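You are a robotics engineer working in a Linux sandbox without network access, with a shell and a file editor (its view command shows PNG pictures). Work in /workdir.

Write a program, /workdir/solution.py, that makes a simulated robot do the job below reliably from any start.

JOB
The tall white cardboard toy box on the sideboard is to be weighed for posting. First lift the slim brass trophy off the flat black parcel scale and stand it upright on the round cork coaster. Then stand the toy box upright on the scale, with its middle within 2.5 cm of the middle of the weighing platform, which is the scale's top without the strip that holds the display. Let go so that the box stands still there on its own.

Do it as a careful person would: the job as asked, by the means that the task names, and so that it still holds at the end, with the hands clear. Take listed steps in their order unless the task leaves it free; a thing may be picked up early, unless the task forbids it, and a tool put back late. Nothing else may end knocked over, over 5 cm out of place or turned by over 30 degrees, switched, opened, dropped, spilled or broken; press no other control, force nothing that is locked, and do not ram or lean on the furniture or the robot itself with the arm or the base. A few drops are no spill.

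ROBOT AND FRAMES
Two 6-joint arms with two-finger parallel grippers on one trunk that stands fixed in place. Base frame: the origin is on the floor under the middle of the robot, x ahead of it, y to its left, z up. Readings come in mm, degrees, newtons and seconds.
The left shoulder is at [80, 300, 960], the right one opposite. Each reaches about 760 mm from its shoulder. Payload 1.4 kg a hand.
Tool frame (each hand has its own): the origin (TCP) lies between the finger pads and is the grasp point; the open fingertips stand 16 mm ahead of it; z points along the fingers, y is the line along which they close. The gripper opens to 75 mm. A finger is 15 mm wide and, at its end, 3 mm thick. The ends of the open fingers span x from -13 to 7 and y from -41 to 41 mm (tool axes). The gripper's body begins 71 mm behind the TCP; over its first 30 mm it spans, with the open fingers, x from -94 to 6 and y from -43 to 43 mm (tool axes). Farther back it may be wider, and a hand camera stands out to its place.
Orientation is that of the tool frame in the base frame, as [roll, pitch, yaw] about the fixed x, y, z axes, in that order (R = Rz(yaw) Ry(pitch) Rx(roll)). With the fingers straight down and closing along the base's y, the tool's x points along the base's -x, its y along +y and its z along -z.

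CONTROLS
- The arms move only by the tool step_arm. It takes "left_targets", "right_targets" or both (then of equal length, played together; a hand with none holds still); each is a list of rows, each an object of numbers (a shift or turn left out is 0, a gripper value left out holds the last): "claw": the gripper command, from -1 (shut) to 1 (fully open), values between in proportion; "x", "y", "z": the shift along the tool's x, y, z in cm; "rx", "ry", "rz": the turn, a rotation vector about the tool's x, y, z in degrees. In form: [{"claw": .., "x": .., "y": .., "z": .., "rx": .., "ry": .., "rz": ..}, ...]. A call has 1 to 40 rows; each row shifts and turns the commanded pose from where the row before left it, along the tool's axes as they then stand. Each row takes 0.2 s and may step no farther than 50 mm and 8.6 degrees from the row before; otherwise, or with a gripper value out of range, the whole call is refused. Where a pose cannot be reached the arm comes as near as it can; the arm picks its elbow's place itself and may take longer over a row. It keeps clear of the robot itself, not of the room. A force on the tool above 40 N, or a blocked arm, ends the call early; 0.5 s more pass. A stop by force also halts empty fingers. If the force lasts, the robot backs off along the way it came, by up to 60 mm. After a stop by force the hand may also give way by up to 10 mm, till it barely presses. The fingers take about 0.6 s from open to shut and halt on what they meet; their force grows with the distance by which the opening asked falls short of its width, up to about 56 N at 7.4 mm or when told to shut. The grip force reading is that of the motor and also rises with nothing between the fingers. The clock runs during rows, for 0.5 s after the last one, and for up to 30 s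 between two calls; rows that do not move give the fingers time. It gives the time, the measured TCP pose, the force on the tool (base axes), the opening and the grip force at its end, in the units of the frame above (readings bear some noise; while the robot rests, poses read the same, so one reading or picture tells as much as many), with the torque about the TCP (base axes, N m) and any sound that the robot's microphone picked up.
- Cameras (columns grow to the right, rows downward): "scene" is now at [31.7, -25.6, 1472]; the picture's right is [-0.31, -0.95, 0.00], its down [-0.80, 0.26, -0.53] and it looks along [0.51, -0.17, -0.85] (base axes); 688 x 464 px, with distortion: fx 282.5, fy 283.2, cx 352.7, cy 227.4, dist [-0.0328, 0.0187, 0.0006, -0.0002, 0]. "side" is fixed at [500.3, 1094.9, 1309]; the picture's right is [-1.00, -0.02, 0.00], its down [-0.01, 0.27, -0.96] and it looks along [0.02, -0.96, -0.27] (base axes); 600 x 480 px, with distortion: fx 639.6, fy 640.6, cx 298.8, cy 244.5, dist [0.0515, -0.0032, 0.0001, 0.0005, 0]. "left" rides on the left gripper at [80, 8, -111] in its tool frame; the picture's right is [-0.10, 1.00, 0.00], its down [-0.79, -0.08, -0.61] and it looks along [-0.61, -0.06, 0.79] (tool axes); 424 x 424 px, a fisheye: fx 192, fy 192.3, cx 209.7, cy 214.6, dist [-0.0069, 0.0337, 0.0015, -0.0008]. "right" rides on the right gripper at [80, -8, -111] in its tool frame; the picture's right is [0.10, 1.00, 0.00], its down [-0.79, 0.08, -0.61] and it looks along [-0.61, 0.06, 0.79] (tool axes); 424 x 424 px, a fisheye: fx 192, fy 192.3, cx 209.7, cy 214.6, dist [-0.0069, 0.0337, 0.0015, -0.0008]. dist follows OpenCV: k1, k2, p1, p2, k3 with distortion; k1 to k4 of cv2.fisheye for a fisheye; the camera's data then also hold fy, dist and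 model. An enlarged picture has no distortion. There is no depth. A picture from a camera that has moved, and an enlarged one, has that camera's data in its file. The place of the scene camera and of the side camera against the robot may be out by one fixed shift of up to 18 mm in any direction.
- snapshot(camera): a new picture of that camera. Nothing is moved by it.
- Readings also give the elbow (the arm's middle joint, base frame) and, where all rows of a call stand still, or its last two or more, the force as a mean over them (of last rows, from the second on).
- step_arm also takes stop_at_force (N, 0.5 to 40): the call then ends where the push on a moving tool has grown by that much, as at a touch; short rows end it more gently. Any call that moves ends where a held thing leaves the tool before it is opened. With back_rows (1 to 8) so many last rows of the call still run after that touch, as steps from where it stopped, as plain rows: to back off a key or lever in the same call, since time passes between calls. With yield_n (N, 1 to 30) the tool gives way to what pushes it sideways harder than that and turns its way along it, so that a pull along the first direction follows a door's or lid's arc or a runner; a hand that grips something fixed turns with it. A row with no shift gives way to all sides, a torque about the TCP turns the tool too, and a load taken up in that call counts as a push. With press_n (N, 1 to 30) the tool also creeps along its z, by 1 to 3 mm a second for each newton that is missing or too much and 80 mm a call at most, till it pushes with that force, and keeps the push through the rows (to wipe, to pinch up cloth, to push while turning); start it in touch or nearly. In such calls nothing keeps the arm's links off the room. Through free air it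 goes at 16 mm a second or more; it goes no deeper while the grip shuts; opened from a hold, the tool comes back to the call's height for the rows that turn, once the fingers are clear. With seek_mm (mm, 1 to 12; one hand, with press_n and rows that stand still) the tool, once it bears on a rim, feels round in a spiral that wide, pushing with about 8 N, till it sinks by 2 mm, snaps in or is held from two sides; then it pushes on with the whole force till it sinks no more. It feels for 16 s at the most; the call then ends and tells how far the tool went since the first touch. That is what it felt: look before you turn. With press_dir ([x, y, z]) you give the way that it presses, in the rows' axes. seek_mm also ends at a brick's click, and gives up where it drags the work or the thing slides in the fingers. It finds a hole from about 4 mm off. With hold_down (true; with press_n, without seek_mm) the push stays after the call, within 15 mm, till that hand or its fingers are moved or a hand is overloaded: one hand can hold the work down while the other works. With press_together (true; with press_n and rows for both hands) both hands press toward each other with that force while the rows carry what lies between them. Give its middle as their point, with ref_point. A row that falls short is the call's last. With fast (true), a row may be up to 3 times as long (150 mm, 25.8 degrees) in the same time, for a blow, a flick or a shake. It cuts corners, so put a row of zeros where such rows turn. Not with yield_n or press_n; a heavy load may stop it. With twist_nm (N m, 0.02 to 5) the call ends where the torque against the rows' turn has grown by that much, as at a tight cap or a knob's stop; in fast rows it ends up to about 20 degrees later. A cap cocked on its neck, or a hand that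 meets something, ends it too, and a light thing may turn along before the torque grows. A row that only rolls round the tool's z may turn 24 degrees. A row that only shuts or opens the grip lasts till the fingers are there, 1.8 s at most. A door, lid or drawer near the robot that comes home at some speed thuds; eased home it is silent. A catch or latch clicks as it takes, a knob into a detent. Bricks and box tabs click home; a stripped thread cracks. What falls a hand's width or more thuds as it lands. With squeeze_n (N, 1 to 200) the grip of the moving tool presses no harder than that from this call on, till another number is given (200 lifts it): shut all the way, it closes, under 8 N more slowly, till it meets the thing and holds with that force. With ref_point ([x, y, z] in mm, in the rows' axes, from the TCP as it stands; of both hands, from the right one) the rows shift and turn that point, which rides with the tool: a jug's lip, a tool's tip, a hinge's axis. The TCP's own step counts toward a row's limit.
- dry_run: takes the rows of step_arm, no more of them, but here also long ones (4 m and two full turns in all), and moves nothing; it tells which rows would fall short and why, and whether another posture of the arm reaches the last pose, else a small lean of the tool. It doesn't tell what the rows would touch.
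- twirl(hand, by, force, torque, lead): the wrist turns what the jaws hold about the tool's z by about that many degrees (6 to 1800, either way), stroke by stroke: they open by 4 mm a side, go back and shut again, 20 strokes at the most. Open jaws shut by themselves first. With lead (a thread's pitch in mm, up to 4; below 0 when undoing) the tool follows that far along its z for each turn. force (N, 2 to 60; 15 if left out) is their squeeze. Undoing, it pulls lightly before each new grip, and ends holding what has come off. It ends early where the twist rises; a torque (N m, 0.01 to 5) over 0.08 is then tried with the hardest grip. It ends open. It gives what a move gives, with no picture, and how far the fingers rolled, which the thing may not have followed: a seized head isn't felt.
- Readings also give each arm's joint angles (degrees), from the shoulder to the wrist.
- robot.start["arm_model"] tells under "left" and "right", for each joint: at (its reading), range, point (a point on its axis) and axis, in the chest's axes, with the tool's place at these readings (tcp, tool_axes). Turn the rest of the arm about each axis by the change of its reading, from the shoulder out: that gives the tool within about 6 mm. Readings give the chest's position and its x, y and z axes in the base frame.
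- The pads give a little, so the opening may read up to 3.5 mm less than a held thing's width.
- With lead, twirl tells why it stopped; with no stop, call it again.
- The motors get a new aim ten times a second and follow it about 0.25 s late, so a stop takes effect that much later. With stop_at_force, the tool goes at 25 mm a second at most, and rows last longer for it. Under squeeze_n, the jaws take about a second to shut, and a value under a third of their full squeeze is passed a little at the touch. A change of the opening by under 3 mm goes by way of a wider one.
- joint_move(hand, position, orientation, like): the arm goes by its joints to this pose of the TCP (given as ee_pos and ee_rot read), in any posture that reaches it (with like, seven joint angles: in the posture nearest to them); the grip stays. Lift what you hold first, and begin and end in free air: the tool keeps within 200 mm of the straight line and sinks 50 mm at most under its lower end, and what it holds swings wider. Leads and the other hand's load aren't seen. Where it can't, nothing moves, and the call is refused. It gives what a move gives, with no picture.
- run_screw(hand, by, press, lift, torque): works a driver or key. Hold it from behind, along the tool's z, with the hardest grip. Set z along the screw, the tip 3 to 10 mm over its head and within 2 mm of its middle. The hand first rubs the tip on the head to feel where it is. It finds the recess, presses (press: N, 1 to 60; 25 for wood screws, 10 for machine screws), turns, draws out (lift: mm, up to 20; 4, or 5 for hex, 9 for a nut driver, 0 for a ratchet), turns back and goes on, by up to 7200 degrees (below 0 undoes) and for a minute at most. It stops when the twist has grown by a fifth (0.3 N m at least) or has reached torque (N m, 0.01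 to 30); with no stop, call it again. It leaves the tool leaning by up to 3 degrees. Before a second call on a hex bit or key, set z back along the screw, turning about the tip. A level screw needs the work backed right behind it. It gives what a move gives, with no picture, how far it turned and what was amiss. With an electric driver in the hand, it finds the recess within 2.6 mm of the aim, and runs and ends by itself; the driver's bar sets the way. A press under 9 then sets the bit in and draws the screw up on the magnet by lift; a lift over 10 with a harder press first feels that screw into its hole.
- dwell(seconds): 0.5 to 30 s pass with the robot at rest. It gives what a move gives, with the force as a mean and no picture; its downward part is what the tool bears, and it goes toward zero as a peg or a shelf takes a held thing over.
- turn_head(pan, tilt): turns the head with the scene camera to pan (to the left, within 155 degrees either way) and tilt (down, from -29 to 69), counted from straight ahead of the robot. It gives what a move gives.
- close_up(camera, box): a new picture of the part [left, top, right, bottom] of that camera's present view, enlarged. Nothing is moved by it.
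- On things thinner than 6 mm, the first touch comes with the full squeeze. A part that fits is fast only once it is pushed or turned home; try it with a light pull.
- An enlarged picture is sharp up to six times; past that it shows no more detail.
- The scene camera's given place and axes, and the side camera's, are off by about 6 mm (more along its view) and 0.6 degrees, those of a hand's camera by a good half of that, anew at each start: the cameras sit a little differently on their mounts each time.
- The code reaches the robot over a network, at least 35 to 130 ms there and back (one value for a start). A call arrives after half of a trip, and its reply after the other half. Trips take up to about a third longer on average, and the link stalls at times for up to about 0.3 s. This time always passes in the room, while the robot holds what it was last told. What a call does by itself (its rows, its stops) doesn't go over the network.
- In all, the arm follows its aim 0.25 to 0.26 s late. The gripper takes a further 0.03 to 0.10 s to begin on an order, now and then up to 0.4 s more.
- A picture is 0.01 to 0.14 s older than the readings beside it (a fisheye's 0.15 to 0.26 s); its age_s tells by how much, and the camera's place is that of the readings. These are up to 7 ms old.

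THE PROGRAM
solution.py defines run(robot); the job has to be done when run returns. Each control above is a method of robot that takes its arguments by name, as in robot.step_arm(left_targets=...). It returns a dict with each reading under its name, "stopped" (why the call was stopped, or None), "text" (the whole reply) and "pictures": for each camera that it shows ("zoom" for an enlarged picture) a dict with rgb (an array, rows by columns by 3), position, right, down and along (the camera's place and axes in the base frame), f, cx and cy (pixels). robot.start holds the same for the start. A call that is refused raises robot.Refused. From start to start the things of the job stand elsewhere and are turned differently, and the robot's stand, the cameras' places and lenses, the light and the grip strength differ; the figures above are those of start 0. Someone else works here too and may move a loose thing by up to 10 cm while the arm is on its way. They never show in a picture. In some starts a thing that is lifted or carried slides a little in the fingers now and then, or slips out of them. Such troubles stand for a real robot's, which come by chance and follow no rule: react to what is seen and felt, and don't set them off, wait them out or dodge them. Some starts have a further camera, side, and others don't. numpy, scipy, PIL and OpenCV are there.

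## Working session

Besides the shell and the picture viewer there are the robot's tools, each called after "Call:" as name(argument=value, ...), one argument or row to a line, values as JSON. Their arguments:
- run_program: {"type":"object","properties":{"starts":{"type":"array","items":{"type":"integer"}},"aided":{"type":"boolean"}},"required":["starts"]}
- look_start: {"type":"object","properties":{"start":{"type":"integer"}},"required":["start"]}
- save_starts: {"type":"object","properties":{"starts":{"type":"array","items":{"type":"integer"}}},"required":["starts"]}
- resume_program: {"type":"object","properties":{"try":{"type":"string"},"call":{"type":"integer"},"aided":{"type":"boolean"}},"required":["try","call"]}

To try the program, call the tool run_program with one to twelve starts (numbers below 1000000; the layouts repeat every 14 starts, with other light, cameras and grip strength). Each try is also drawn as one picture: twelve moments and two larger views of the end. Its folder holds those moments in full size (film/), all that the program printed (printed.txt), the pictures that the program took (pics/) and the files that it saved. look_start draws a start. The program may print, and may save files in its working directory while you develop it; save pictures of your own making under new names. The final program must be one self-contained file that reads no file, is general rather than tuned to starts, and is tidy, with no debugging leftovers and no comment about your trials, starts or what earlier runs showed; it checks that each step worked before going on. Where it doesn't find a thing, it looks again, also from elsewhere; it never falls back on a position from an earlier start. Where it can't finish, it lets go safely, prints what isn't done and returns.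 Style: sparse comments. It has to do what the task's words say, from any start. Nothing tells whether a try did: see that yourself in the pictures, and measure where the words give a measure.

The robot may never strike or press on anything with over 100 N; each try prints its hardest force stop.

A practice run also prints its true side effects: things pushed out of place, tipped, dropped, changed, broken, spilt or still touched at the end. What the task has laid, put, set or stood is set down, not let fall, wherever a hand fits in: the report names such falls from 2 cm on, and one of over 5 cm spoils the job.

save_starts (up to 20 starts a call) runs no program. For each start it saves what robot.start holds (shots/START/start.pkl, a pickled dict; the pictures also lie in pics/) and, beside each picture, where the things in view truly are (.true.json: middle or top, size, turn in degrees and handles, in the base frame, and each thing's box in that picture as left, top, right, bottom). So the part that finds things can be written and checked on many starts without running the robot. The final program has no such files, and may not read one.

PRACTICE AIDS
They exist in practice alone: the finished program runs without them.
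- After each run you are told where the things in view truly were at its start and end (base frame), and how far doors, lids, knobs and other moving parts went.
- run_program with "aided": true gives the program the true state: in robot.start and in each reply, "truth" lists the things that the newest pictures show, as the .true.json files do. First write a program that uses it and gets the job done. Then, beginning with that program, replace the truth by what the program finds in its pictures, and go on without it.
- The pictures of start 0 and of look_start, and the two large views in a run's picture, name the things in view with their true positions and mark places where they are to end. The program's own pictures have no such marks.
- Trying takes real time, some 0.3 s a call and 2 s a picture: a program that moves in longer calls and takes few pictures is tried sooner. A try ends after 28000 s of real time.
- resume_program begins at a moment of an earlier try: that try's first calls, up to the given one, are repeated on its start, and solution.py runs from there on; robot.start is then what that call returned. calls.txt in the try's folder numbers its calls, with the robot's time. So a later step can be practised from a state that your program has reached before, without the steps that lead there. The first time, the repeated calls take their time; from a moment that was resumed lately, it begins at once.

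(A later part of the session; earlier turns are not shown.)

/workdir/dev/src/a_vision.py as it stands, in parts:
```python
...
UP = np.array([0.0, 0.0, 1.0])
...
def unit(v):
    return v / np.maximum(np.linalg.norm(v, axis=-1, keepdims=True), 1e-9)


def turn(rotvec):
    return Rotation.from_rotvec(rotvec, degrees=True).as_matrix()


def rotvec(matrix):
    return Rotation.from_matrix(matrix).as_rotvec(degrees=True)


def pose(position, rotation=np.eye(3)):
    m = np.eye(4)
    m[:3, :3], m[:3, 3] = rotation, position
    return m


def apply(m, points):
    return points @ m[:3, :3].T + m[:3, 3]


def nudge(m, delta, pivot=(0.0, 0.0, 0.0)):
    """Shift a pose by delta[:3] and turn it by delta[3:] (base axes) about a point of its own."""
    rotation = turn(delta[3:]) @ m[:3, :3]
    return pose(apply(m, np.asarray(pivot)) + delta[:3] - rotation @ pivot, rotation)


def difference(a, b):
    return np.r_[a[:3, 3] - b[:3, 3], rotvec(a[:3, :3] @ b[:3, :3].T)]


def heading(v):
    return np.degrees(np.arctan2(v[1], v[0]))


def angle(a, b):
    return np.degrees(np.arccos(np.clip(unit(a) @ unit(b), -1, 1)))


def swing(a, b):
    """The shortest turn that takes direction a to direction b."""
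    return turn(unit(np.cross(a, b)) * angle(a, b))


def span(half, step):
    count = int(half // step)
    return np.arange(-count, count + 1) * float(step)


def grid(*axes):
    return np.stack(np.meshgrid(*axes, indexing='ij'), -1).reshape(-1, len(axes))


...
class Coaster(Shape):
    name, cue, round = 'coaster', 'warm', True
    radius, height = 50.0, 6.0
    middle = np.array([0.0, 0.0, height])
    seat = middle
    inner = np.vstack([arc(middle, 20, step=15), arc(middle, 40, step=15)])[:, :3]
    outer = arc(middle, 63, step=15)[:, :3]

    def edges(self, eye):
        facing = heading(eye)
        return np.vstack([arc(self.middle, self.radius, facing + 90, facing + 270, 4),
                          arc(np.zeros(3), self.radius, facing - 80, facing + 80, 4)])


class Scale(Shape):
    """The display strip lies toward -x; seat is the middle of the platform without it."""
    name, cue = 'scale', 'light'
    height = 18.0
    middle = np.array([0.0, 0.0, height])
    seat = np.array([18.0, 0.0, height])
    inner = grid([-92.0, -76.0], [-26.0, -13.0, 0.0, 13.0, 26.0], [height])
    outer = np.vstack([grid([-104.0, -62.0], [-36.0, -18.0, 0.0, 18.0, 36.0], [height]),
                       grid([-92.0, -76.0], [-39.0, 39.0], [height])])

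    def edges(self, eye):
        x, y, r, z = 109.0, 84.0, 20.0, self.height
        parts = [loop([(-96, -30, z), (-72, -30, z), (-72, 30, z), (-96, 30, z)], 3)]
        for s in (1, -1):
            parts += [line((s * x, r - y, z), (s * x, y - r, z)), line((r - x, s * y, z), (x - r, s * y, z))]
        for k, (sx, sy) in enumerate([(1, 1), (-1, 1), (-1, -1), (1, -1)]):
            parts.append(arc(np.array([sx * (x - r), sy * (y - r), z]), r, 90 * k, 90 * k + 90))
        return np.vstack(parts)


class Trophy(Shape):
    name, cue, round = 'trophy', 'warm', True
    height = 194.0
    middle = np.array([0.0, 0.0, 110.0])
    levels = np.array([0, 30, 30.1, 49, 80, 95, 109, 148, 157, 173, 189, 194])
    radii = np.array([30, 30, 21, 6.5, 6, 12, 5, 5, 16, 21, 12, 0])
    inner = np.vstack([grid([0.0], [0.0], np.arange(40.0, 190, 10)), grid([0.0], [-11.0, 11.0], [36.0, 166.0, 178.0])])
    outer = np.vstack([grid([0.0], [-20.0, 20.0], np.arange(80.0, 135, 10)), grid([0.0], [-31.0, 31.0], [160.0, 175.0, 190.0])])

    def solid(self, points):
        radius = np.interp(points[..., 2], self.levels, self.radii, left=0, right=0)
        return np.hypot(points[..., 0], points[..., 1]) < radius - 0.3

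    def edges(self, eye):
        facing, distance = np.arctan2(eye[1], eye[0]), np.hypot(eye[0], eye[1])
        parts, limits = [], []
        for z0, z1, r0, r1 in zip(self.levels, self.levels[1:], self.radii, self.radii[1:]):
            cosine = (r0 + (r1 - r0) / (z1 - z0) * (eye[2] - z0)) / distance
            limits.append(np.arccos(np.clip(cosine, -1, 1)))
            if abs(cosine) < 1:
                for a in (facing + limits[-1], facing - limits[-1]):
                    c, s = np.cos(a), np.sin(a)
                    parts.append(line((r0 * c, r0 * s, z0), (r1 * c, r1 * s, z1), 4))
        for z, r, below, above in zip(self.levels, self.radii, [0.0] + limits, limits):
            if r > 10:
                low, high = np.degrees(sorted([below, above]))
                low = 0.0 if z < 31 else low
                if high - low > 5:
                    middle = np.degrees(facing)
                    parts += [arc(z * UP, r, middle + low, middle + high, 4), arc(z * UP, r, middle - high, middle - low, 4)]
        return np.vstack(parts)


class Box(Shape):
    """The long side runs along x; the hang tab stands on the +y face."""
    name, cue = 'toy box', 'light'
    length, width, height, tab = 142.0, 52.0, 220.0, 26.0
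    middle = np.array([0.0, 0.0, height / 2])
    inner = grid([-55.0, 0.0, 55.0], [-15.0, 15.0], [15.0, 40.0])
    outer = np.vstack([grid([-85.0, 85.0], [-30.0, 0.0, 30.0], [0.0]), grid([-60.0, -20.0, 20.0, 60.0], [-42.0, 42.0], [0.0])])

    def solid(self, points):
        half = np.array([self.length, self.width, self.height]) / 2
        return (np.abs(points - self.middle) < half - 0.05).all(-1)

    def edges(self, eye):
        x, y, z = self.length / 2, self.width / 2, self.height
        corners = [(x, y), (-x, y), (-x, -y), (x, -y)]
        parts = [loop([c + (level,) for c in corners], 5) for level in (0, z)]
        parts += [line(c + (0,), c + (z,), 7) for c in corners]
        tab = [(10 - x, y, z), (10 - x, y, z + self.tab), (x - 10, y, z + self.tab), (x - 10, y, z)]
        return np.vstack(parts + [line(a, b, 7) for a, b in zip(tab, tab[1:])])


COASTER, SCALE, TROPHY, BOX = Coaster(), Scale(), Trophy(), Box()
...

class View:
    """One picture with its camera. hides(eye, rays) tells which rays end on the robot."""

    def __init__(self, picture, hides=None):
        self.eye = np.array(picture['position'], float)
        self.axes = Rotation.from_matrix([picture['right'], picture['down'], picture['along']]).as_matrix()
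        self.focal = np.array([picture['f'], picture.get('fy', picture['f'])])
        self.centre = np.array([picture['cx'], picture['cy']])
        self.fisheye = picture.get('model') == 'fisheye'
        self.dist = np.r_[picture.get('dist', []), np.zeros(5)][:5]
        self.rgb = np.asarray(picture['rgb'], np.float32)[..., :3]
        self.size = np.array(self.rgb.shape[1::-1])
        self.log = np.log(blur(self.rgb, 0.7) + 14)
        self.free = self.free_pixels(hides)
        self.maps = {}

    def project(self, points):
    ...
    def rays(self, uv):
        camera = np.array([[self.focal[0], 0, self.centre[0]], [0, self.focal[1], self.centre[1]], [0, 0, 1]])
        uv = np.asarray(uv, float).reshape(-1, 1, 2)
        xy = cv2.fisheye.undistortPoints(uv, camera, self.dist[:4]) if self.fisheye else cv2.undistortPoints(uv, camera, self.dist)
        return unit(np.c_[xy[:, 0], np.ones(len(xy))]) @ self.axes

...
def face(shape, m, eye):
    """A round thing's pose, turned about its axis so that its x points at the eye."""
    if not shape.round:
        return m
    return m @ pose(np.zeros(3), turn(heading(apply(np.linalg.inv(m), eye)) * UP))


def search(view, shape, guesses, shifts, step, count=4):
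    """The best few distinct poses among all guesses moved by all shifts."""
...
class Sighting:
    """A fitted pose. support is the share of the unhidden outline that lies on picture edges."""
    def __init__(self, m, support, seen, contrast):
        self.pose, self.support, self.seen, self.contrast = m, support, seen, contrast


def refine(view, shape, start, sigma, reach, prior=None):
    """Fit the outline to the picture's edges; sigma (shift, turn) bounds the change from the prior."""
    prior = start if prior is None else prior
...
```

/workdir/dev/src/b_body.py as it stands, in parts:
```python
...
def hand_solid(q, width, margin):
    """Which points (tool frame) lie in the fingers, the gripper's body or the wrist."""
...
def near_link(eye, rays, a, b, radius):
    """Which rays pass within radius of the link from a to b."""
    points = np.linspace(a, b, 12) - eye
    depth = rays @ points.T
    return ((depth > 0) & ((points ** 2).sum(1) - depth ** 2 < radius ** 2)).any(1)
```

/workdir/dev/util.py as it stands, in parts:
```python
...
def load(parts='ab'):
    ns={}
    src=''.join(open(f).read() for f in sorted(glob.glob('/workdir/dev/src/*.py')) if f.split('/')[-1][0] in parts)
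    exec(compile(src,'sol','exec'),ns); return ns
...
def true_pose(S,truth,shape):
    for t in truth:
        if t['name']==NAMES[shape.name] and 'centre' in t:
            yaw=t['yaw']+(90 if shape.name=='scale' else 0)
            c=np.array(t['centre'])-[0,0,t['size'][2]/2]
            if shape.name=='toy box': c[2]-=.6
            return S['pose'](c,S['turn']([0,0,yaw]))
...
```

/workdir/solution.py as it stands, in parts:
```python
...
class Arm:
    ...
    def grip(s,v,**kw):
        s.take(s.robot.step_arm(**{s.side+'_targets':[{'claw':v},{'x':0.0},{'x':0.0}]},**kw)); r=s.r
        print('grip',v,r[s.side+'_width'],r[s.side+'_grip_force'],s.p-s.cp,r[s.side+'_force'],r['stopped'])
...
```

View /workdir/dev/t.png

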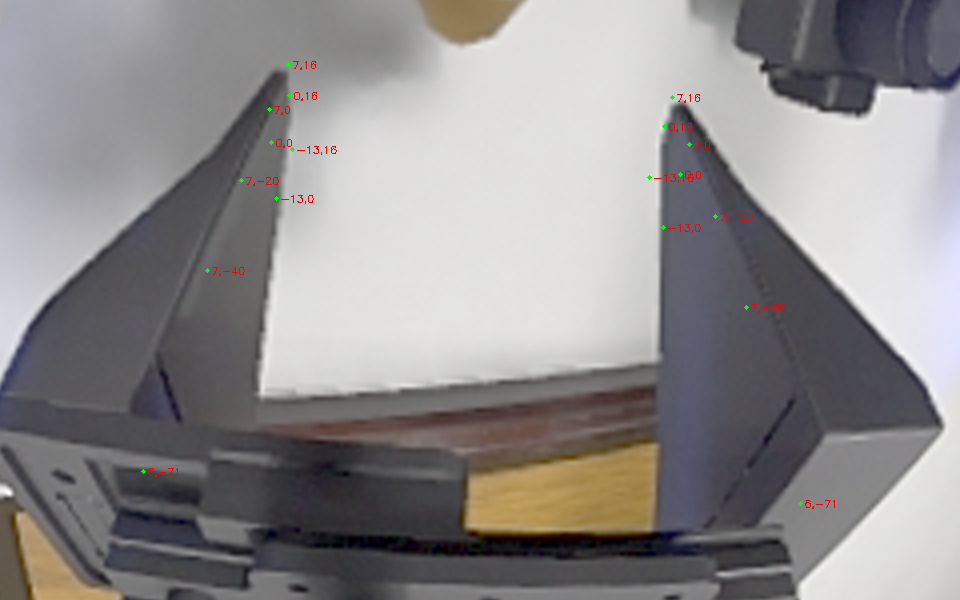

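```bash
cd /workdir; python3 - <<'E'
p='dev/src/a_vision.py'; s=open(p).read()
s=s.replace("[0, 30, 30.1, 49, 80, 95, 109, 148, 157, 173, 189, 194]","[0, 30, 33, 50.5, 80, 95, 109, 148, 157, 173, 188.5, 194]").replace("[30, 30, 21, 6.5, 6, 12,","[30, 30, 21, 6.5, 5.5, 12,").replace("0.0 if z < 31 else","0.0 if z < 40 else")
s=s.replace('''    def __init__(self, picture, hides=None):
        self.eye = np.array(picture['position'], float)
        self.axes = Rotation.from_matrix([picture['right'], picture['down'], picture['along']]).as_matrix()
''','''    def __init__(self, picture, hides=None, camera=None):
        camera = camera_pose(picture) if camera is None else camera
        self.eye, self.axes = camera[:3, 3], camera[:3, :3].T
''')
s=s.replace('''class View:''','''def camera_pose(picture):
    axes = Rotation.from_matrix([picture['right'], picture['down'], picture['along']]).as_matrix()
    return pose(picture['position'], axes.T)


class View:''')
s=s.replace('''def heading(v):''','''def wrap(degrees):
    return (degrees + 180) % 360 - 180


def heading(v):''')
s=s.replace('''    name, cue, round = 'trophy', 'warm', True
    height = 194.0
''','''    name, cue, round = 'trophy', 'warm', True
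    height, half = 194.0, (30.0, 30.0)
    hold, pitches, squeeze, widths = np.array([0.0, 0.0, 123.0]), (20.0, 12.0), 45.0, (5.0, 30.0)
''')
s=s.replace('''    length, width, height, tab = 142.0, 52.0, 220.0, 26.0
''','''    length, width, height, tab = 142.0, 52.0, 220.0, 26.0
    half = (length / 2, width / 2)
    hold, pitches, squeeze, widths = np.array([-23.0, 0.0, 170.0]), (15.0, 8.0), 12.0, (45.0, 58.0)
''')
s=s.replace("    radius, height = 50.0, 6.0\n","    radius, height, half = 49.8, 6.0, (50.0, 50.0)\n").replace("    height = 18.0\n","    height, half = 18.0, (110.0, 85.0)\n")
open(p,'w').write(s)
E
cat > dev/src/c_arm.py <<'E'


class Trouble(Exception):
    """A step did not work; the attempt is given up."""


def tool(azimuth, pitch):
    """The tool's axes with the fingers pointing along azimuth, pitch below level, closing level."""
    return turn(azimuth * UP) @ turn([0.0, 90.0 + pitch, 0.0])


def backed(m, distance):
    """The pose moved back, level, against the way the fingers point."""
    return pose(m[:3, 3] - distance * unit(m[:3, 2] * [1, 1, 0]), m[:3, :3])


def raised(m, height):
    return pose(m[:3, 3] + height * UP, m[:3, :3])


def between(a, b, step, turn_step=8.0):
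    d = difference(b, a)
    count = int(np.ceil(max(np.linalg.norm(d[:3]) / step, np.linalg.norm(d[3:]) / turn_step, 1)))
    return [nudge(a, d * k / count) for k in range(1, count + 1)]


def rows_through(poses):
    rows = []
    for a, b in zip(poses, poses[1:]):
        d = np.linalg.inv(a) @ b
        rows.append(dict(zip(('x', 'y', 'z', 'rx', 'ry', 'rz'), np.r_[d[:3, 3] / 10, rotvec(d[:3, :3])].tolist())))
    return rows


class Arm:
    """One arm, steered in the head camera's frame.

    offset and skew take the reading to the true hand; bias is how far the command must lead the reading.
    """

    def __init__(self, robot, side):
        self.robot, self.side = robot, side
        start = robot.start
        self.shoulder = np.array(start['chest position']) + start['arm_model'][side]['point'][0]
        self.take(start)
        self.mount = np.linalg.inv(self.reading) @ camera_pose(start['pictures'][side])
        self.command = self.reading
        self.bias, self.offset, self.skew = np.zeros(6), np.zeros(3), np.eye(3)
        self.outward = np.sign(self.shoulder[1])
        self.load = self.grip = None

    def take(self, reply):
        axes = Rotation.from_euler('xyz', reply[self.side + '_ee_rot'], degrees=True).as_matrix()
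        self.reading = pose(reply[self.side + '_ee_pos'], axes)
        self.width = reply[self.side + '_width']
        self.elbow = np.array(reply[self.side + '_elbow'])

    @property
    def hand(self):
        return pose(self.reading[:3, 3] + self.offset, self.reading[:3, :3] @ self.skew)

    def correct(self, hand):
        self.offset = hand[:3, 3] - self.reading[:3, 3]
        self.skew = self.reading[:3, :3].T @ hand[:3, :3]

    def order(self, target):
        """The command under which the hand should come to rest at target."""
        return nudge(pose(target[:3, 3] - self.offset, target[:3, :3] @ self.skew.T), self.bias)

    def radial(self, point):
        return heading(point - self.shoulder)

    def tucked(self, azimuth):
        """A pose drawn in toward the shoulder, clear of the furniture."""
        return pose(self.shoulder * [1, 1, 0] + turn(azimuth * UP) @ [285.0, 0.0, 1000.0], tool(azimuth, 25.0))

    def play(self, rows, **options):
        for k in range(0, len(rows), 40):
            reply = self.robot.step_arm(**{self.side + '_targets': rows[k:k + 40]}, **options)
            self.take(reply)
            if reply['stopped']:
                self.command, self.bias = self.reading, np.zeros(6)
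                raise Trouble(f'the {self.side} arm was stopped: {reply["stopped"]}')

    def send(self, commands, step):
        path = [self.command]
        for command in commands:
            path += between(path[-1], command, step, min(8.0, step / 3))
        self.command = path[-1]
        self.play(rows_through(path) + [{'x': 0.0}])

    def move(self, *targets, step=30.0):
        self.send([self.order(t) for t in targets], step)

    def reach(self, target, step=20.0, within=2.5, tries=4):
        """Move to target and take up what the soft joints leave over."""
        for _ in range(tries):
            self.move(target, step=step)
            miss = difference(target, self.hand)
            if np.linalg.norm(miss[:3]) < within and np.linalg.norm(miss[3:]) < within / 2:
                break
            self.bias = self.bias + 0.8 * miss
            if np.linalg.norm(self.bias[:3]) > 80:
                self.bias = self.bias - 0.8 * miss
                raise Trouble(f'the {self.side} hand does not get where it is sent')
        return np.linalg.norm(miss[:3])

    def can_follow(self, targets):
        path = [self.command] + [self.order(t) for t in targets]
        return 'fall short' not in self.robot.dry_run(**{self.side + '_targets': rows_through(path)})['text']

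    def jaws(self, width, **options):
        self.play([{'claw': float(np.clip(width / 37.5 - 1, -1, 1))}, {'x': 0.0}, {'x': 0.0}], **options)

    def hides_nearby(self, eye, rays):
        local = np.linalg.inv(self.hand)
        points = apply(local, eye) + np.arange(56.0, 170, 4)[:, None] * (rays @ local[:3, :3].T)[:, None]
        return hand_solid(points, self.width, 1.5).any(1)

    def hides_from_afar(self, eye, rays):
        hand = self.hand
        wrist = apply(hand, np.array([-44.0, 0.0, -240.0]))
        hidden = near_link(eye, rays, self.shoulder, self.elbow, 60) | near_link(eye, rays, self.elbow, wrist, 55)
        near = near_link(eye, rays, hand[:3, 3], wrist, 130) & ~hidden
        local = np.linalg.inv(hand)
        depths = np.linalg.norm(hand[:3, 3] - eye) + np.arange(-330.0, 60, 7)
        points = apply(local, eye) + depths[:, None] * (rays[near] @ local[:3, :3].T)[:, None]
        hidden[near] = hand_solid(points, self.width, 5.0).any(1)
        return hidden

    def view(self):
        picture = self.robot.snapshot(camera=self.side)['pictures'][self.side]
        return View(picture, self.hides_nearby, self.hand @ self.mount)
E
cat > dev/src/d_eyes.py <<'E'


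# ---------------------------------------------------------------- the head camera

AREA = grid(np.arange(330.0, 860, 7), span(520, 7), [0.0])
GAZES = [(-8, 47), (-25, 42), (12, 42), (-8, 58)]
GOOD_SUPPORT = 0.5


def upright(m):
    return pose(m[:3, 3], swing(m[:3, 2], UP) @ m[:3, :3])


def stands_on(point, base, m):
    local = apply(np.linalg.inv(m), point)[:2]
    return np.linalg.norm(local) < base.radius if base.round else (np.abs(local) < base.half).all()


class Head:
    """Keeps where each thing stands, in the head camera's frame."""

    def __init__(self, robot, arms):
        self.robot, self.arms = robot, arms
        self.places = {}
        self.level = self.wide = None

    def hides(self, eye, rays):
        return np.any([arm.hides_from_afar(eye, rays) for arm in self.arms], axis=0)

    def overview(self):
        self.wide = View(self.robot.snapshot(camera='scene')['pictures']['scene'], self.hides)
        return self.wide

    def zoom(self, shape, m):
        corners = grid(*[(-h - 35, h + 35) for h in shape.half], (-10, shape.height + 35))
        uv = self.wide.project(apply(m, corners))
        low = np.clip(uv.min(0), 0, self.wide.size - 60)
        high = np.clip(uv.max(0), low + 60, self.wide.size)
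        reply = self.robot.close_up(camera='scene', box=[int(v) for v in (*low, *high)])
        return View(reply['pictures']['zoom'], self.hides)

    def confirm(self, shape, guess, height_sigma):
        """The standing thing's pose, if a close-up shows it near the guess."""
        view = self.zoom(shape, guess)
        starts = search(view, shape, [guess], grid(span(15, 3), span(15, 3), [0.0]), 3, count=2)
        sigma = [25, 25, height_sigma, 0.7, 0.7, 10]
        best = max((refine(view, shape, m, sigma, 5, face(shape, guess, view.eye)) for m in starts), key=Sighting.merit)
        trace('confirm', shape, view, best)
        return best.pose if best.support > GOOD_SUPPORT and best.seen > 0.35 and best.contrast > 0.15 else None

    def candidates(self, shape):
        if self.level is None:
            guesses = [pose(z * UP) for z in np.arange(700.0, 1000, 45)]
        else:
            yaws = [0.0] if shape.round else np.arange(-90.0, 90, 12) if shape is BOX else np.arange(-180.0, 180, 9)
            lift = 9.0 if shape in (TROPHY, BOX) else 0.0
            guesses = [pose((self.level + lift) * UP, turn(yaw * UP)) for yaw in yaws]
        starts = search(self.wide, shape, guesses, AREA, 7, count=6)
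        if shape is BOX:
            starts += [m @ pose(np.zeros(3), turn(180 * UP)) for m in starts]
        sigma = [25, 25, 40 if self.level is None else 8, 0.1, 0.1, 10]
        fits = sorted((refine(self.wide, shape, m, sigma, 10) for m in starts), key=Sighting.merit, reverse=True)
        trace('candidates', shape, self.wide, *fits[:4])
        return [fit.pose for fit in fits[:3]]

    def find(self, shape):
        """Look for a standing thing where it was last seen, then all over the sideboard."""
        height_sigma = 25 if self.level is None else 8
        m = self.confirm(shape, self.places[shape], height_sigma) if shape in self.places else None
        if m is None:
            self.overview()
            found = (self.confirm(shape, guess, height_sigma) for guess in self.candidates(shape))
            m = next((m for m in found if m is not None), None)
        if m is None:
            return False
        if self.level is None:
            self.level = m[2, 3]
        self.places[shape] = self.grounded(shape, m)
        return True

    def grounded(self, shape, m):
        """The pose slid along the line of sight onto whatever the thing stands on."""
        height = self.level
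        if shape in (TROPHY, BOX):
            height += sum(base.height for base in (COASTER, SCALE)
                          if base in self.places and stands_on(m[:3, 3], base, self.places[base]))
        sight = apply(m, shape.middle) - self.wide.eye
        return upright(pose(m[:3, 3] + sight * (height - m[2, 3]) / sight[2], m[:3, :3]))

    def survey(self, needed, wanted=()):
        """Find all needed things in one gaze, turning the head if one of them doesn't show."""
        missing = list(needed)
        for gaze in ([None] if self.wide else []) + GAZES:
            if gaze:
                self.robot.turn_head(pan=gaze[0], tilt=gaze[1])
                self.robot.dwell(seconds=0.5)
                self.overview()
            things = [s for s in (COASTER, SCALE, TROPHY, BOX) if s in needed or s in wanted]
            missing = [s for s in things if not ((self.level is not None or s is COASTER) and self.find(s))]
            if not set(missing) & set(needed):
                for shape in missing:
                    self.places.pop(shape, None)
                return
        raise Trouble('cannot see the ' + ' or the '.join(s.name for s in missing if s in needed) + ' standing')

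    def seat(self, base):
        return apply(self.places[base], base.seat)
E
python3 - <<'E'
p='/workdir/dev/src/a_vision.py'; s=open(p).read()
s=s.replace('''        self.pose, self.support, self.seen, self.contrast = m, support, seen, contrast
''','''        self.pose, self.support, self.seen, self.contrast = m, support, seen, contrast

    def merit(self):
        return self.support * np.sqrt(self.seen) + 0.3 * min(self.contrast, 0.5)
''')
open(p,'w').write(s)
E
cat > dev/src/e_job.py <<'E'


# ---------------------------------------------------------------- the job

STANDOFFS = (130.0, 85.0)
CARRY_CLEARANCE = 18.0
HAND_POINTS = np.array([(0, s * y, z) for s in (1, -1) for y, z in ((41, 16), (52, -30), (66, -65), (66, -100), (35, -150), (35, -200))], float)


def footprint_gap(shape, m, points):
    local = apply(np.linalg.inv(m), points)[:, :2]
    if shape.round:
        return np.linalg.norm(local, axis=1).min() - shape.half[0]
    return np.linalg.norm(np.maximum(np.abs(local) - shape.half, 0), axis=1).min()


class Plan:
    """Which arm takes a thing, and from which side (azimuth) and at which pitch."""

    def __init__(self, arm, shape, place, azimuth, pitch):
        self.arm, self.shape, self.place, self.azimuth = arm, shape, place, azimuth
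        self.grasp = pose(place[:3, 3] + turn(azimuth * UP) @ shape.hold, tool(azimuth, pitch))
        self.standoff = backed(self.grasp, STANDOFFS[0])
        self.gate = arm.tucked(arm.radial(self.standoff[:3, 3]))

    def placed(self, seat):
        """The thing's pose on seat, turned so that the hand comes straight from the shoulder."""
        return pose(seat, turn(wrap(self.arm.radial(seat) - self.azimuth) * UP) @ self.place[:3, :3])

    def release(self, seat):
        return self.placed(seat) @ np.linalg.inv(self.place) @ self.grasp


class Job:
    def __init__(self, robot):
        self.robot = robot
        self.arms = [Arm(robot, 'right'), Arm(robot, 'left')]
        self.head = Head(robot, self.arms)

    def get_ready(self):
        for arm in self.arms:
            drawn_back = arm.hand.copy()
            drawn_back[:3, 3] = [min(drawn_back[0, 3], 290.0), drawn_back[1, 3], drawn_back[2, 3] + 15]
            arm.move(drawn_back, arm.tucked(8 * arm.outward))

    def plan(self, shape, base):
        place, seat = self.head.places[shape], self.head.seat(base)
        others = [(s, m) for s, m in self.head.places.items() if s in (TROPHY, BOX) and s is not shape]
        options = []
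        for arm, pitch in itertools.product(self.arms, shape.pitches):
            radial = arm.radial(place[:3, 3])
            azimuths = radial + span(40, 5) if shape.round else heading(place[:3, 0]) + np.array([0.0, 180.0])
            for azimuth in azimuths:
                plan = Plan(arm, shape, place, wrap(azimuth), pitch)
                slant = abs(wrap(azimuth - radial))
                stops = [plan.gate, plan.standoff, plan.grasp, plan.release(seat), backed(plan.release(seat), STANDOFFS[0])]
                swept = np.vstack([apply(m, HAND_POINTS) for a, b in zip(stops, stops[1:]) for m in between(a, b, 20)])
                gap = min([footprint_gap(s, m, swept) for s, m in others] + [45.0])
                stretch = max(np.linalg.norm((p - arm.shoulder)[:2]) for p in (place[:3, 3], seat))
                if gap > 8 and slant < 80:
                    cost = stretch + 1.5 * slant - 6 * gap + 10 * (shape.pitches[0] - pitch)
                    options.append((cost, plan, stops))
        for _, plan, stops in sorted(options, key=lambda o: o[0])[:25]:
            if plan.arm.can_follow(stops[:3] + [raised(m, 50) for m in stops[2:4]] + stops[3:]):
                return plan
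        raise Trouble(f'no hand can take the {shape.name} to the {base.name}')

    def sight(self, arm, shape, expected, slack):
        """Where the hand camera sees the thing, within slack (mm) of where it is expected."""
        view = arm.view()
        forward = unit(arm.hand[:3, 2] * [1, 1, 0])
        axes = np.array([forward, np.cross(UP, forward), UP])
        step = 5 if slack > 20 else 3
        guesses = [nudge(expected, np.r_[0, 0, 0, roll * forward], shape.middle) for roll in span(slack / 5, 3)]
        starts = search(view, shape, guesses, grid(span(slack, 2 * step), span(slack, step), span(slack, step)) @ axes, step)
        sigma = [slack / 2] * 3 + [max(slack / 10, 1.5)] * 3
        prior = face(shape, expected, view.eye)
        best = max((refine(view, shape, m, sigma, 1.2 * step, prior) for m in starts), key=Sighting.merit)
        trace('sight', shape, view, best)
        if best.support < GOOD_SUPPORT or best.seen < 0.2:
            raise Trouble(f'the {shape.name} is not where the {arm.side} hand expects it')
        if shape.round:
            return pose(best.pose[:3, 3], swing(expected[:3, 2], best.pose[:3, 2]) @ expected[:3, :3])
        return best.pose

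    def align(self, plan, slack):
        """Correct the hand's pose by what its camera shows of the standing thing."""
        arm = plan.arm
        seen = self.sight(arm, plan.shape, plan.place, slack)
        arm.correct(plan.place @ np.linalg.inv(seen) @ arm.hand)

    def pick(self, plan):
        arm, shape = plan.arm, plan.shape
        arm.move(plan.gate, plan.standoff)
        self.align(plan, 45)
        arm.reach(plan.standoff, within=6, tries=2)
        self.align(plan, 15)
        arm.reach(backed(plan.grasp, STANDOFFS[1]))
        self.align(plan, 12)
        arm.reach(backed(plan.grasp, STANDOFFS[1]), within=2)
        arm.reach(backed(plan.grasp, 42), step=12, tries=1)
        self.align(plan, 9)
        arm.reach(plan.grasp, step=12)
        self.align(plan, 9)
        if arm.reach(plan.grasp, step=12) > 8:
            raise Trouble(f'the fingers do not get round the {shape.name}')
        arm.jaws(0, squeeze_n=shape.squeeze)
        arm.load, arm.grip = shape, np.linalg.inv(arm.hand) @ plan.place
        self.check_hold(arm)

    def check_hold(self, arm):
        shape = arm.load
        if not shape.widths[0] < arm.width < shape.widths[1]:
            arm.load = None
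            raise Trouble(f'the {shape.name} is not between the fingers')
        arm.grip = np.linalg.inv(arm.hand) @ self.sight(arm, shape, arm.hand @ arm.grip, 12)
        trace('grip', arm)

    def bring(self, arm, target, **options):
        """Bring the held thing to a pose."""
        arm.reach(target @ np.linalg.inv(arm.grip), **options)
        self.check_hold(arm)

    def watch(self, arm):
        """Correct the hand's pose by what the head camera shows of the held thing."""
        shape, expected = arm.load, arm.hand @ arm.grip
        view = self.head.zoom(shape, expected)
        starts = search(view, shape, [expected], grid(span(36, 3), span(36, 3), [0.0]), 3)
        prior = face(shape, expected, view.eye)
        best = max((refine(view, shape, m, [15, 15, 4, 2, 2, 3], 5, prior) for m in starts), key=Sighting.merit)
        trace('watch', shape, view, best)
        if best.support > GOOD_SUPPORT and best.seen > 0.15:
            seen = pose(best.pose[:3, 3], swing(expected[:3, 2], best.pose[:3, 2]) @ expected[:3, :3]) if shape.round else best.pose
            arm.correct(seen @ np.linalg.inv(arm.grip))

    def carry(self, plan, base):
        arm = plan.arm
        height = self.head.level + SCALE.height + CARRY_CLEARANCE
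        at = plan.place
        for z in (plan.place[2, 3] + 10, height):
            at = raised(at, z - at[2, 3])
            self.bring(arm, at, step=8, within=5)
        for _ in range(12):
            self.watch(arm)
            if not self.head.find(base):
                raise Trouble(f'the {base.name} is out of sight')
            goal = plan.placed(self.head.seat(base))
            goal = raised(goal, height - goal[2, 3])
            if np.linalg.norm(difference(goal, at)[:3]) < 4:
                return
            at = between(at, goal, 90, 15)[0]
            self.bring(arm, at, step=12, within=5)
        raise Trouble(f'the {base.name} keeps moving')

    def set_down(self, arm, target, unloaded):
        self.bring(arm, raised(target, 10), step=6, within=3)
        self.watch(arm)
        self.bring(arm, raised(target, 8), step=6, within=3)
        hand = raised(target, -3) @ np.linalg.inv(arm.grip)
        arm.move(hand, step=4)
        arm.bias = unloaded
        for _ in range(10):
            before = arm.hand[2, 3]
            arm.move(hand, step=4)
            if before - arm.hand[2, 3] < 1.5 and arm.hand[2, 3] - hand[2, 3] > 6:
                return
            hand = raised(hand, -5)
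        raise Trouble(f'the {arm.load.name} finds no footing')

    def let_go(self, arm):
        arm.jaws(arm.width + 10)
        arm.jaws(75)
        arm.load = None

    def withdraw(self, arm):
        back = backed(arm.hand, STANDOFFS[0])
        arm.move(back, step=15)
        arm.move(arm.tucked(arm.radial(back[:3, 3])), arm.tucked(8 * arm.outward))

    def transfer(self, shape, base):
        plan = self.plan(shape, base)
        arm = plan.arm
        trace('plan', plan)
        try:
            self.pick(plan)
            unloaded = arm.bias
            self.carry(plan, base)
            self.set_down(arm, plan.placed(self.head.seat(base)), unloaded)
        finally:
            self.let_go(arm)
            self.withdraw(arm)

    def miss(self, shape, base):
        return np.linalg.norm((self.head.places[shape][:3, 3] - self.head.seat(base))[:2])

    def do(self):
        self.get_ready()
        for _ in range(4):
            self.head.survey([COASTER, SCALE, TROPHY, BOX])
            todo = [(s, b) for s, b in ((TROPHY, COASTER), (BOX, SCALE)) if self.miss(s, b) > 15]
            print('off by', self.miss(TROPHY, COASTER), self.miss(BOX, SCALE))
            if not todo:
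                return
            try:
                self.transfer(*todo[0])
            except Trouble as trouble:
                print(trouble)


def run(robot):
    Job(robot).do()
E
cat > dev/rec.py <<'E'


# ---- development recorder
import pickle, time
np.set_printoptions(precision=1, suppress=True, linewidth=200)
LOG = []
TRUTH = {}
_N = {'trophy':'brass trophy','toy box':'toy robot box','scale':'parcel scale','coaster':'coaster'}
def _true(shape):
    t = TRUTH.get(_N[shape.name])
    if t is None: return ''
    return t
def trace(kind, *a):
    if kind in ('confirm', 'candidates', 'sight', 'watch'):
        shape, view, fits = a[0], a[1], a[2:]
        t = _true(shape); s = ''
        for f in fits:
            e = ''
            if t:
                e = 'vs truth %s tilt %.1f/%s yaw %.1f/%s' % (apply(f.pose, t['size'][2] / 2 * UP) - t['centre'], angle(f.pose[:3, 2], UP), t['tilt'], heading(f.pose[:3, 0]), t['yaw'])
            else: e = 'at %s tilt %.1f yaw %.1f' % (f.pose[:3, 3], angle(f.pose[:3, 2], UP), heading(f.pose[:3, 0]))
            s += ' [%.2f %.2f %.2f %s]' % (f.support, f.seen, f.contrast, e if f is fits[0] else f.pose[:2, 3].round())
        print('  #%d' % len(LOG), kind, shape.name, s)
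        if HOOK: HOOK(len(LOG), kind, shape, view, fits)
    elif kind == 'grip':
        arm = a[0]; g = np.linalg.inv(arm.grip)
        print('  grip tcp', g[:3, 3], 'lat %.1f' % apply(arm.grip, g[2, 3] * UP)[1], 'up', np.degrees(np.arcsin(arm.grip[1:3, 2])), 'off', arm.offset, rotvec(arm.skew), 'bias', arm.bias)
    elif kind == 'plan':
        p = a[0]; print('  plan', p.arm.side, p.shape.name, 'az %.0f radial %.0f' % (p.azimuth, p.arm.radial(p.place[:3, 3])), p.grasp[:3, 3], 'pitch %.0f' % (angle(p.grasp[:3, 2], UP) - 90))
    else: print('  ', kind, *a)
HOOK = None
_play = Arm.play
def _traced(self, rows, **o):
    try: _play(self, rows, **o)
    finally:
        r = LOG[-1][2]
        ts = ''.join(' %s%s t%s' % (n[0], [int(v) for v in TRUTH[n]['centre']], TRUTH[n]['tilt']) for n in ('brass trophy', 'toy robot box') if n in TRUTH and self.load is not None and _N[self.load.name] == n)
        print('#%d t%.1f %s n%d hand %s read-cmd %s w %.1f g %.0f F %s%s' % (len(LOG), r['clock'], self.side[0], len(rows), self.hand[:3, 3], difference(self.reading, self.command), self.width, r[self.side + '_grip_force'], r[self.side + '_force'], ts),
              *[l for l in r['text'].split('\n') if not l.startswith(('left_', 'right_', 'clock', 'head', 'chest', 'right joints', 'left joints'))])
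Arm.play = _traced
class _Rec:
    def __init__(self, robot): self.r = robot; self.start = robot.start; self.Refused = robot.Refused
    def __getattr__(self, name):
        def call(**k):
            rep = getattr(self.r, name)(**k)
            keep = dict(rep); keep['pictures'] = {c: {a: b for a, b in p.items() if a != 'rgb'} for c, p in rep.get('pictures', {}).items()}
            LOG.append((name, k, keep))
            for t in rep.get('truth', []):
                if 'centre' in t: TRUTH[t['name']] = t
            if name == 'dry_run': print('  dry', rep['text'][:150])
            return rep
        return call
_run = run
def run(robot):
    t0 = time.process_time()
    try: _run(_Rec(robot))
    finally:
        print('cpu %.0f' % (time.process_time() - t0))
        if not getattr(robot, 'fake', 0):
            st = dict(robot.start); st['pictures'] = {c: {a: b for a, b in p.items() if a != 'rgb'} for c, p in st['pictures'].items()}
            pickle.dump((st, LOG), open('log.pkl', 'wb'))
E
cat > dev/build.sh <<'E'
cd /workdir
if [ "$1" = final ]; then cat dev/src/*.py | grep -v '^ *trace(' > solution.py; else cat dev/src/*.py dev/rec.py > solution.py; fi
python3 -c "compile(open('solution.py').read(),'s','exec')"; wc -l solution.py
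E
sh dev/build.sh
cat > dev/t3.py <<'E'
from util import *
S=load('abcde'); globals().update({k:v for k,v in S.items() if k[0]!='_'})
class R: pass
res={}
S['trace']=lambda k,shape,v,*f: res.__setitem__(shape,f)
for i in range(0,40,3):
    r=R(); r.start=pickle.load(open(f'shots/{i}/start.pkl','rb')); truth=json.load(open(f'shots/{i}/pics/000_scene.true.json'))['things']
    h=Head(r,[Arm(r,'right'),Arm(r,'left')]); h.wide=View(r.start['pictures']['scene'],h.hides)
    out=[]
    for shape in (COASTER,SCALE,TROPHY,BOX):
        t=time.time(); c=h.candidates(shape); tp=true_pose(S,truth,shape)
        if shape is COASTER: h.level=c[0][2,3]
        f=res[shape]; far=[x for x in f if np.linalg.norm(x.pose[:2,3]-tp[:2,3])>40]
        out.append('%s %s %.2f/%s %.0fs'%(shape.name[:3],(c[0][:3,3]-tp[:3,3]).round().astype(int),f[0].merit(),'%.2f'%far[0].merit() if far else '-',time.time()-t)+('' if shape.round else ' y%.0f'%heading(c[0][:3,0])))
    print(i,' | '.join(out))
E
python3 dev/t3.py
```

```text
934 solution.py
0 coa [-1  9 -2] 1.13/0.82 1s | sca [-6  9  0] 0.91/0.69 6s y0 | tro [ 10   9 -12] 0.88/0.47 0s | toy [-4 11  0] 0.88/- 3s y-0
3 coa [ 18  -6 -11] 1.14/- 1s | sca [ 17  -6 -11] 0.97/0.69 6s y0 | tro [ 30  -6 -21] 0.90/0.53 0s | toy [11  4 -4] 0.71/- 3s y-5
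6 coa [13 -1 17] 1.14/- 1s | sca [ 6 -2 19] 0.95/0.67 6s y-0 | tro [22 -4  8] 0.92/0.51 0s | toy [21 20 24] 0.84/0.75 3s y-21
9 coa [-14 -12   2] 1.12/- 1s | sca [-15  -9   2] 0.89/0.68 6s y1 | tro [-4 -9 -8] 0.87/0.66 0s | toy [-14  -5   2] 0.87/- 3s y0
12 coa [-13  14  -6] 1.13/0.77 1s | sca [-15  19  -5] 0.88/0.63 7s y1 | tro [ -4  18 -17] 0.86/0.61 0s | toy [-7 20 -9] 0.99/- 3s y0
15 coa [ -7 -13   5] 1.13/- 1s | sca [-10 -14   3] 0.95/0.70 6s y-1 | tro [  2 -15  -5] 0.94/0.58 0s | toy [-11 -12   6] 0.90/- 3s y-0
18 coa [-17  12  21] 1.12/- 1s | sca [-19  15  19] 0.94/0.64 6s y0 | tro [-11  13  10] 0.86/0.57 0s | toy [-29  22  27] 0.74/0.65 3s y-1
21 coa [ 3 -3 -2] 1.14/0.87 1s | sca [-1  0  1] 0.92/0.65 6s y0 | tro [ 12  -2 -12] 0.83/0.39 0s | toy [-9 13  5] 0.63/0.58 3s y-6
24 coa [-14   3  11] 1.13/- 1s | sca [-17   5   9] 0.92/0.62 6s y-0 | tro [-7  3  0] 0.90/0.36 0s | toy [-20   9  13] 0.82/- 3s y-0
27 coa [-12   0   5] 1.14/- 1s | sca [-18   0   8] 0.91/0.70 7s y-1 | tro [-4 -2 -5] 0.91/0.39 0s | toy [-17   1   7] 0.87/- 3s y-1
30 coa [ 20 -21 -13] 1.14/- 1s | sca [ 16 -23 -12] 0.94/0.67 6s y-0 | tro [ 29 -23 -23] 0.92/0.55 0s | toy [ 17 -21 -11] 0.96/- 3s y-0
33 coa [22 -2 -1] 1.14/0.76 1s | sca [17 -3 -1] 0.93/0.60 6s y-0 | tro [ 29  -4 -11] 0.88/0.67 0s | toy [13  0  1] 0.94/- 3s y-1
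36 coa [  0 -18  -3] 1.15/- 1s | sca [ -4 -17  -2] 0.93/0.76 6s y0 | tro [  8 -19 -13] 0.88/0.62 0s | toy [ -4 -15   0] 0.88/- 3s y-0
39 coa [-15  13  -3] 1.14/- 1s | sca [-16  16  -5] 0.91/0.70 6s y0 | tro [ -6  14 -14] 0.92/0.60 0s | toy [-18  19  -2] 0.84/0.59 4s y-0
```

Call:
run_program(
  starts=[0],
  aided=true,
)

```text
start 0: the program ran to its end; ended at 130 s after 116 calls; force stops 0; side effects: none; picture: runs/005_start0/film.png
truly, at the start (base frame, mm): brass trophy middle [648.0, -80.0, 949.0], turned -90.0 degrees; coaster top [539.0, 117.0, 840.0], turned 113.0 degrees; toy robot box middle [620.0, -260.0, 958.0], turned 0.0 degrees; parcel scale pan top [648.0, -80.0, 852.0], turned -90.0 degrees; wooden souvenir block middle [550.0, 389.0, 897.0], turned -90.0 degrees; parcel scale tare button middle [544.0, -135.0, 854.0], slid to -0.0 (shut 0.0, open 2.0); coaster middle [539.0, 117.0, 837.0], turned 113.0 degrees; sideboard drawer middle [591.0, 158.0, 736.0], slid to 0.0 (shut 0.0, open 195.0); keepsake chest drawer middle [687.0, 238.0, 857.0], slid to 0.0 (shut 0.0, open 90.0); keepsake chest lid middle [705.0, 238.0, 954.0], turned to -0.0 degrees (shut 0.0, open 92.0); keepsake chest middle [707.0, 238.0, 890.0], turned -90.0 degrees; parcel scale middle [630.0, -80.0, 843.0], turned -90.0 degrees; camera middle [685.0, 194.0, 1011.0], turned -90.0 degrees; forest picture block middle [595.0, 597.0, 874.0], turned -90.0 degrees; right light bar button middle [722.0, -493.0, 956.0], slid to -0.0 (shut 0.0, open 3.0); model ship middle [652.0, 680.0, 1036.0], turned -90.0 degrees
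truly, at the end (base frame, mm): brass trophy middle [649.0, -79.0, 949.0], turned -93.0 degrees; coaster top [539.0, 117.0, 840.0], turned 113.0 degrees; toy robot box middle [620.0, -260.0, 958.0], turned 0.0 degrees; parcel scale pan top [648.0, -80.0, 852.0], turned -90.0 degrees; wooden souvenir block middle [550.0, 389.0, 897.0], turned -90.0 degrees; parcel scale tare button middle [544.0, -135.0, 854.0], slid to -0.0 (shut 0.0, open 2.0); coaster middle [539.0, 117.0, 837.0], turned 113.0 degrees; keepsake chest lid middle [705.0, 238.0, 954.0], turned to -0.0 degrees (shut 0.0, open 92.0); forest picture block middle [595.0, 597.0, 874.0], turned -90.0 degrees; camera middle [685.0, 194.0, 1011.0], turned -90.0 degrees; keepsake chest drawer middle [687.0, 238.0, 857.0], slid to 0.0 (shut 0.0, open 90.0); keepsake chest middle [707.0, 238.0, 890.0], turned -90.0 degrees; sideboard drawer middle [591.0, 158.0, 736.0], slid to 0.0 (shut 0.0, open 195.0); right light bar button middle [722.0, -493.0, 956.0], slid to -0.0 (shut 0.0, open 3.0); parcel scale middle [630.0, -80.0, 843.0], turned -90.0 degrees; model ship middle [652.0, 680.0, 1036.0], turned -90.0 degrees
truly, parts that move: parcel scale tare button slides from 0 (shut) to 2 (open) mm: -0 at the start, -0 to -0 on the way, -0 at the end; sideboard drawer slides from 0 (shut) to 195 (open) mm: 0 at the start, 0 to 0 on the way, 0 at the end; keepsake chest drawer slides from 0 (shut) to 90 (open) mm: 0 at the start, 0 to 0 on the way, 0 at the end; keepsake chest lid turns from 0 (shut) to 92 (open) degrees: -0 at the start, -0 to -0 on the way, -0 at the end; right light bar button slides from 0 (shut) to 3 (open) mm: -0 at the start, -0 to -0 on the way, -0 at the end
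 0.6  0. ] w 74.8 g 0 F [-3.3, -2.5, 1.8]
  #95 sight trophy  [0.87 1.00 0.80 vs truth [ 7.3  2.2 -7.3] tilt 0.6/0 yaw -157.4/-94.0]
#96 t106.0 r n2 hand [ 526.3 -115.8  966.3] read-cmd [-3.2 -0.9 -0.2 -0.1  0.6 -0.2] w 74.8 g 0 F [-3.1, 0.1, 0.6]
  #97 sight trophy  [0.85 1.00 0.80 vs truth [ 2.4  6.4 -5.7] tilt 0.1/0 yaw -157.9/-94.0]
#98 t107.5 r n4 hand [568.8 -98.8 968.6] read-cmd [-2.6 -0.3  2.1  0.2 -0.3 -0.1] w 74.8 g 0 F [-4.3, -2.0, -1.2]
#99 t108.4 r n2 hand [570.5 -99.8 967.5] read-cmd [-2.7  0.5  0.7  0.1 -0.  -0.2] w 74.8 g 0 F [-4.9, -0.7, 0.5]
  #100 sight trophy  [0.83 1.00 0.80 vs truth [-0.3 11.5 -5.2] tilt 0.2/0 yaw -157.2/-94.0]
#101 t109.5 r n2 hand [ 571.6 -100.8  966.9] read-cmd [-1.6 -0.5  0.  -0.  -0.1 -0.1] w 74.8 g 0 F [-2.3, -1.4, 0.6]
#102 t110.5 r n2 hand [ 571.7 -101.2  967. ] read-cmd [-1.1 -0.7 -1.6 -0.1  0.1 -0. ] w 74.8 g 0 F [-0.3, 0.0, -0.1]
#103 t111.4 r n2 hand [ 571.4 -100.7  967. ] read-cmd [-0.9 -0.3 -3.3 -0.2  0.2  0.1] w 74.8 g 0 F [-0.5, -0.1, -0.9]
#104 t112.5 r n2 hand [ 571.6 -101.2  967.2] read-cmd [-0.5 -0.5 -4.8 -0.2  0.4  0.1] w 74.8 g 0 F [4.0, 1.5, 1.4]
#105 t114.0 r n5 hand [609.5 -86.7 974.8] read-cmd [-2.7 -1.6  2.8  0.1 -0.5  0.2] w 74.8 g 0 F [-4.7, -1.4, -0.5]
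  #106 sight trophy  [0.81 1.00 0.80 vs truth [-1.4 12.8 -5.1] tilt 0.4/0 yaw -155.9/-94.0]
#107 t115.8 r n5 hand [650.8 -72.3 971.5] read-cmd [-1.9 -3.5  4.  -0.2 -0.7  0.2] w 74.8 g 0 F [-5.5, -2.2, -0.9]
#108 t116.7 r n2 hand [652.  -70.6 969.9] read-cmd [-0.3 -3.5  4.3 -0.3 -0.7  0.2] w 74.8 g 0 F [-6.1, -3.7, -0.8]
  #109 sight trophy  [0.75 0.96 0.80 vs truth [-1.4 11.5 -5. ] tilt 0.3/0 yaw -154.9/-94.0]
#110 t117.8 r n2 hand [652.9 -69.5 969.3] read-cmd [ 0.6 -2.3  3.8 -0.  -0.9  0.4] w 74.8 g 0 F [-2.2, -0.6, 0.4]
#111 t118.7 r n2 hand [651.6 -69.7 967.7] read-cmd [ 1.4 -2.   2.3 -0.2 -0.7  0.3] w 74.8 g 0 F [1.3, 0.4, -0.4]
#112 t120.9 r n3 hand [650.9 -70.3 965.8] read-cmd [ 0.7 -2.6  0.4 -0.1 -0.1 -0. ] w 32.8 g 44 F [-0.8, 0.0, -0.2]
#113 t122.3 r n3 hand [650.9 -70.2 965.8] read-cmd [ 0.7 -2.5  0.4 -0.1 -0.1 -0. ] w 42.6 g 0 F [0.6, 0.9, -0.1]
#114 t123.6 r n3 hand [650.8 -70.2 965.7] read-cmd [ 0.6 -2.5  0.3 -0.1 -0.1 -0. ] w 74.8 g 0 F [0.9, 0.6, 0.3]
#115 t126.2 r n10 hand [ 529.2 -114.5  958. ] read-cmd [-0.1 -0.3 -4.  -0.5  0.6  0.1] w 74.8 g 0 F [4.3, 1.1, 0.5]
#116 t129.5 r n14 hand [ 340.5 -337.7  992.4] read-cmd [-1.6 -0.5 -3.9  0.2  0.9 -0.4] w 74.8 g 0 F [-0.4, 1.5, -0.5]
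the trophy is not between the fingers
cpu 14
```

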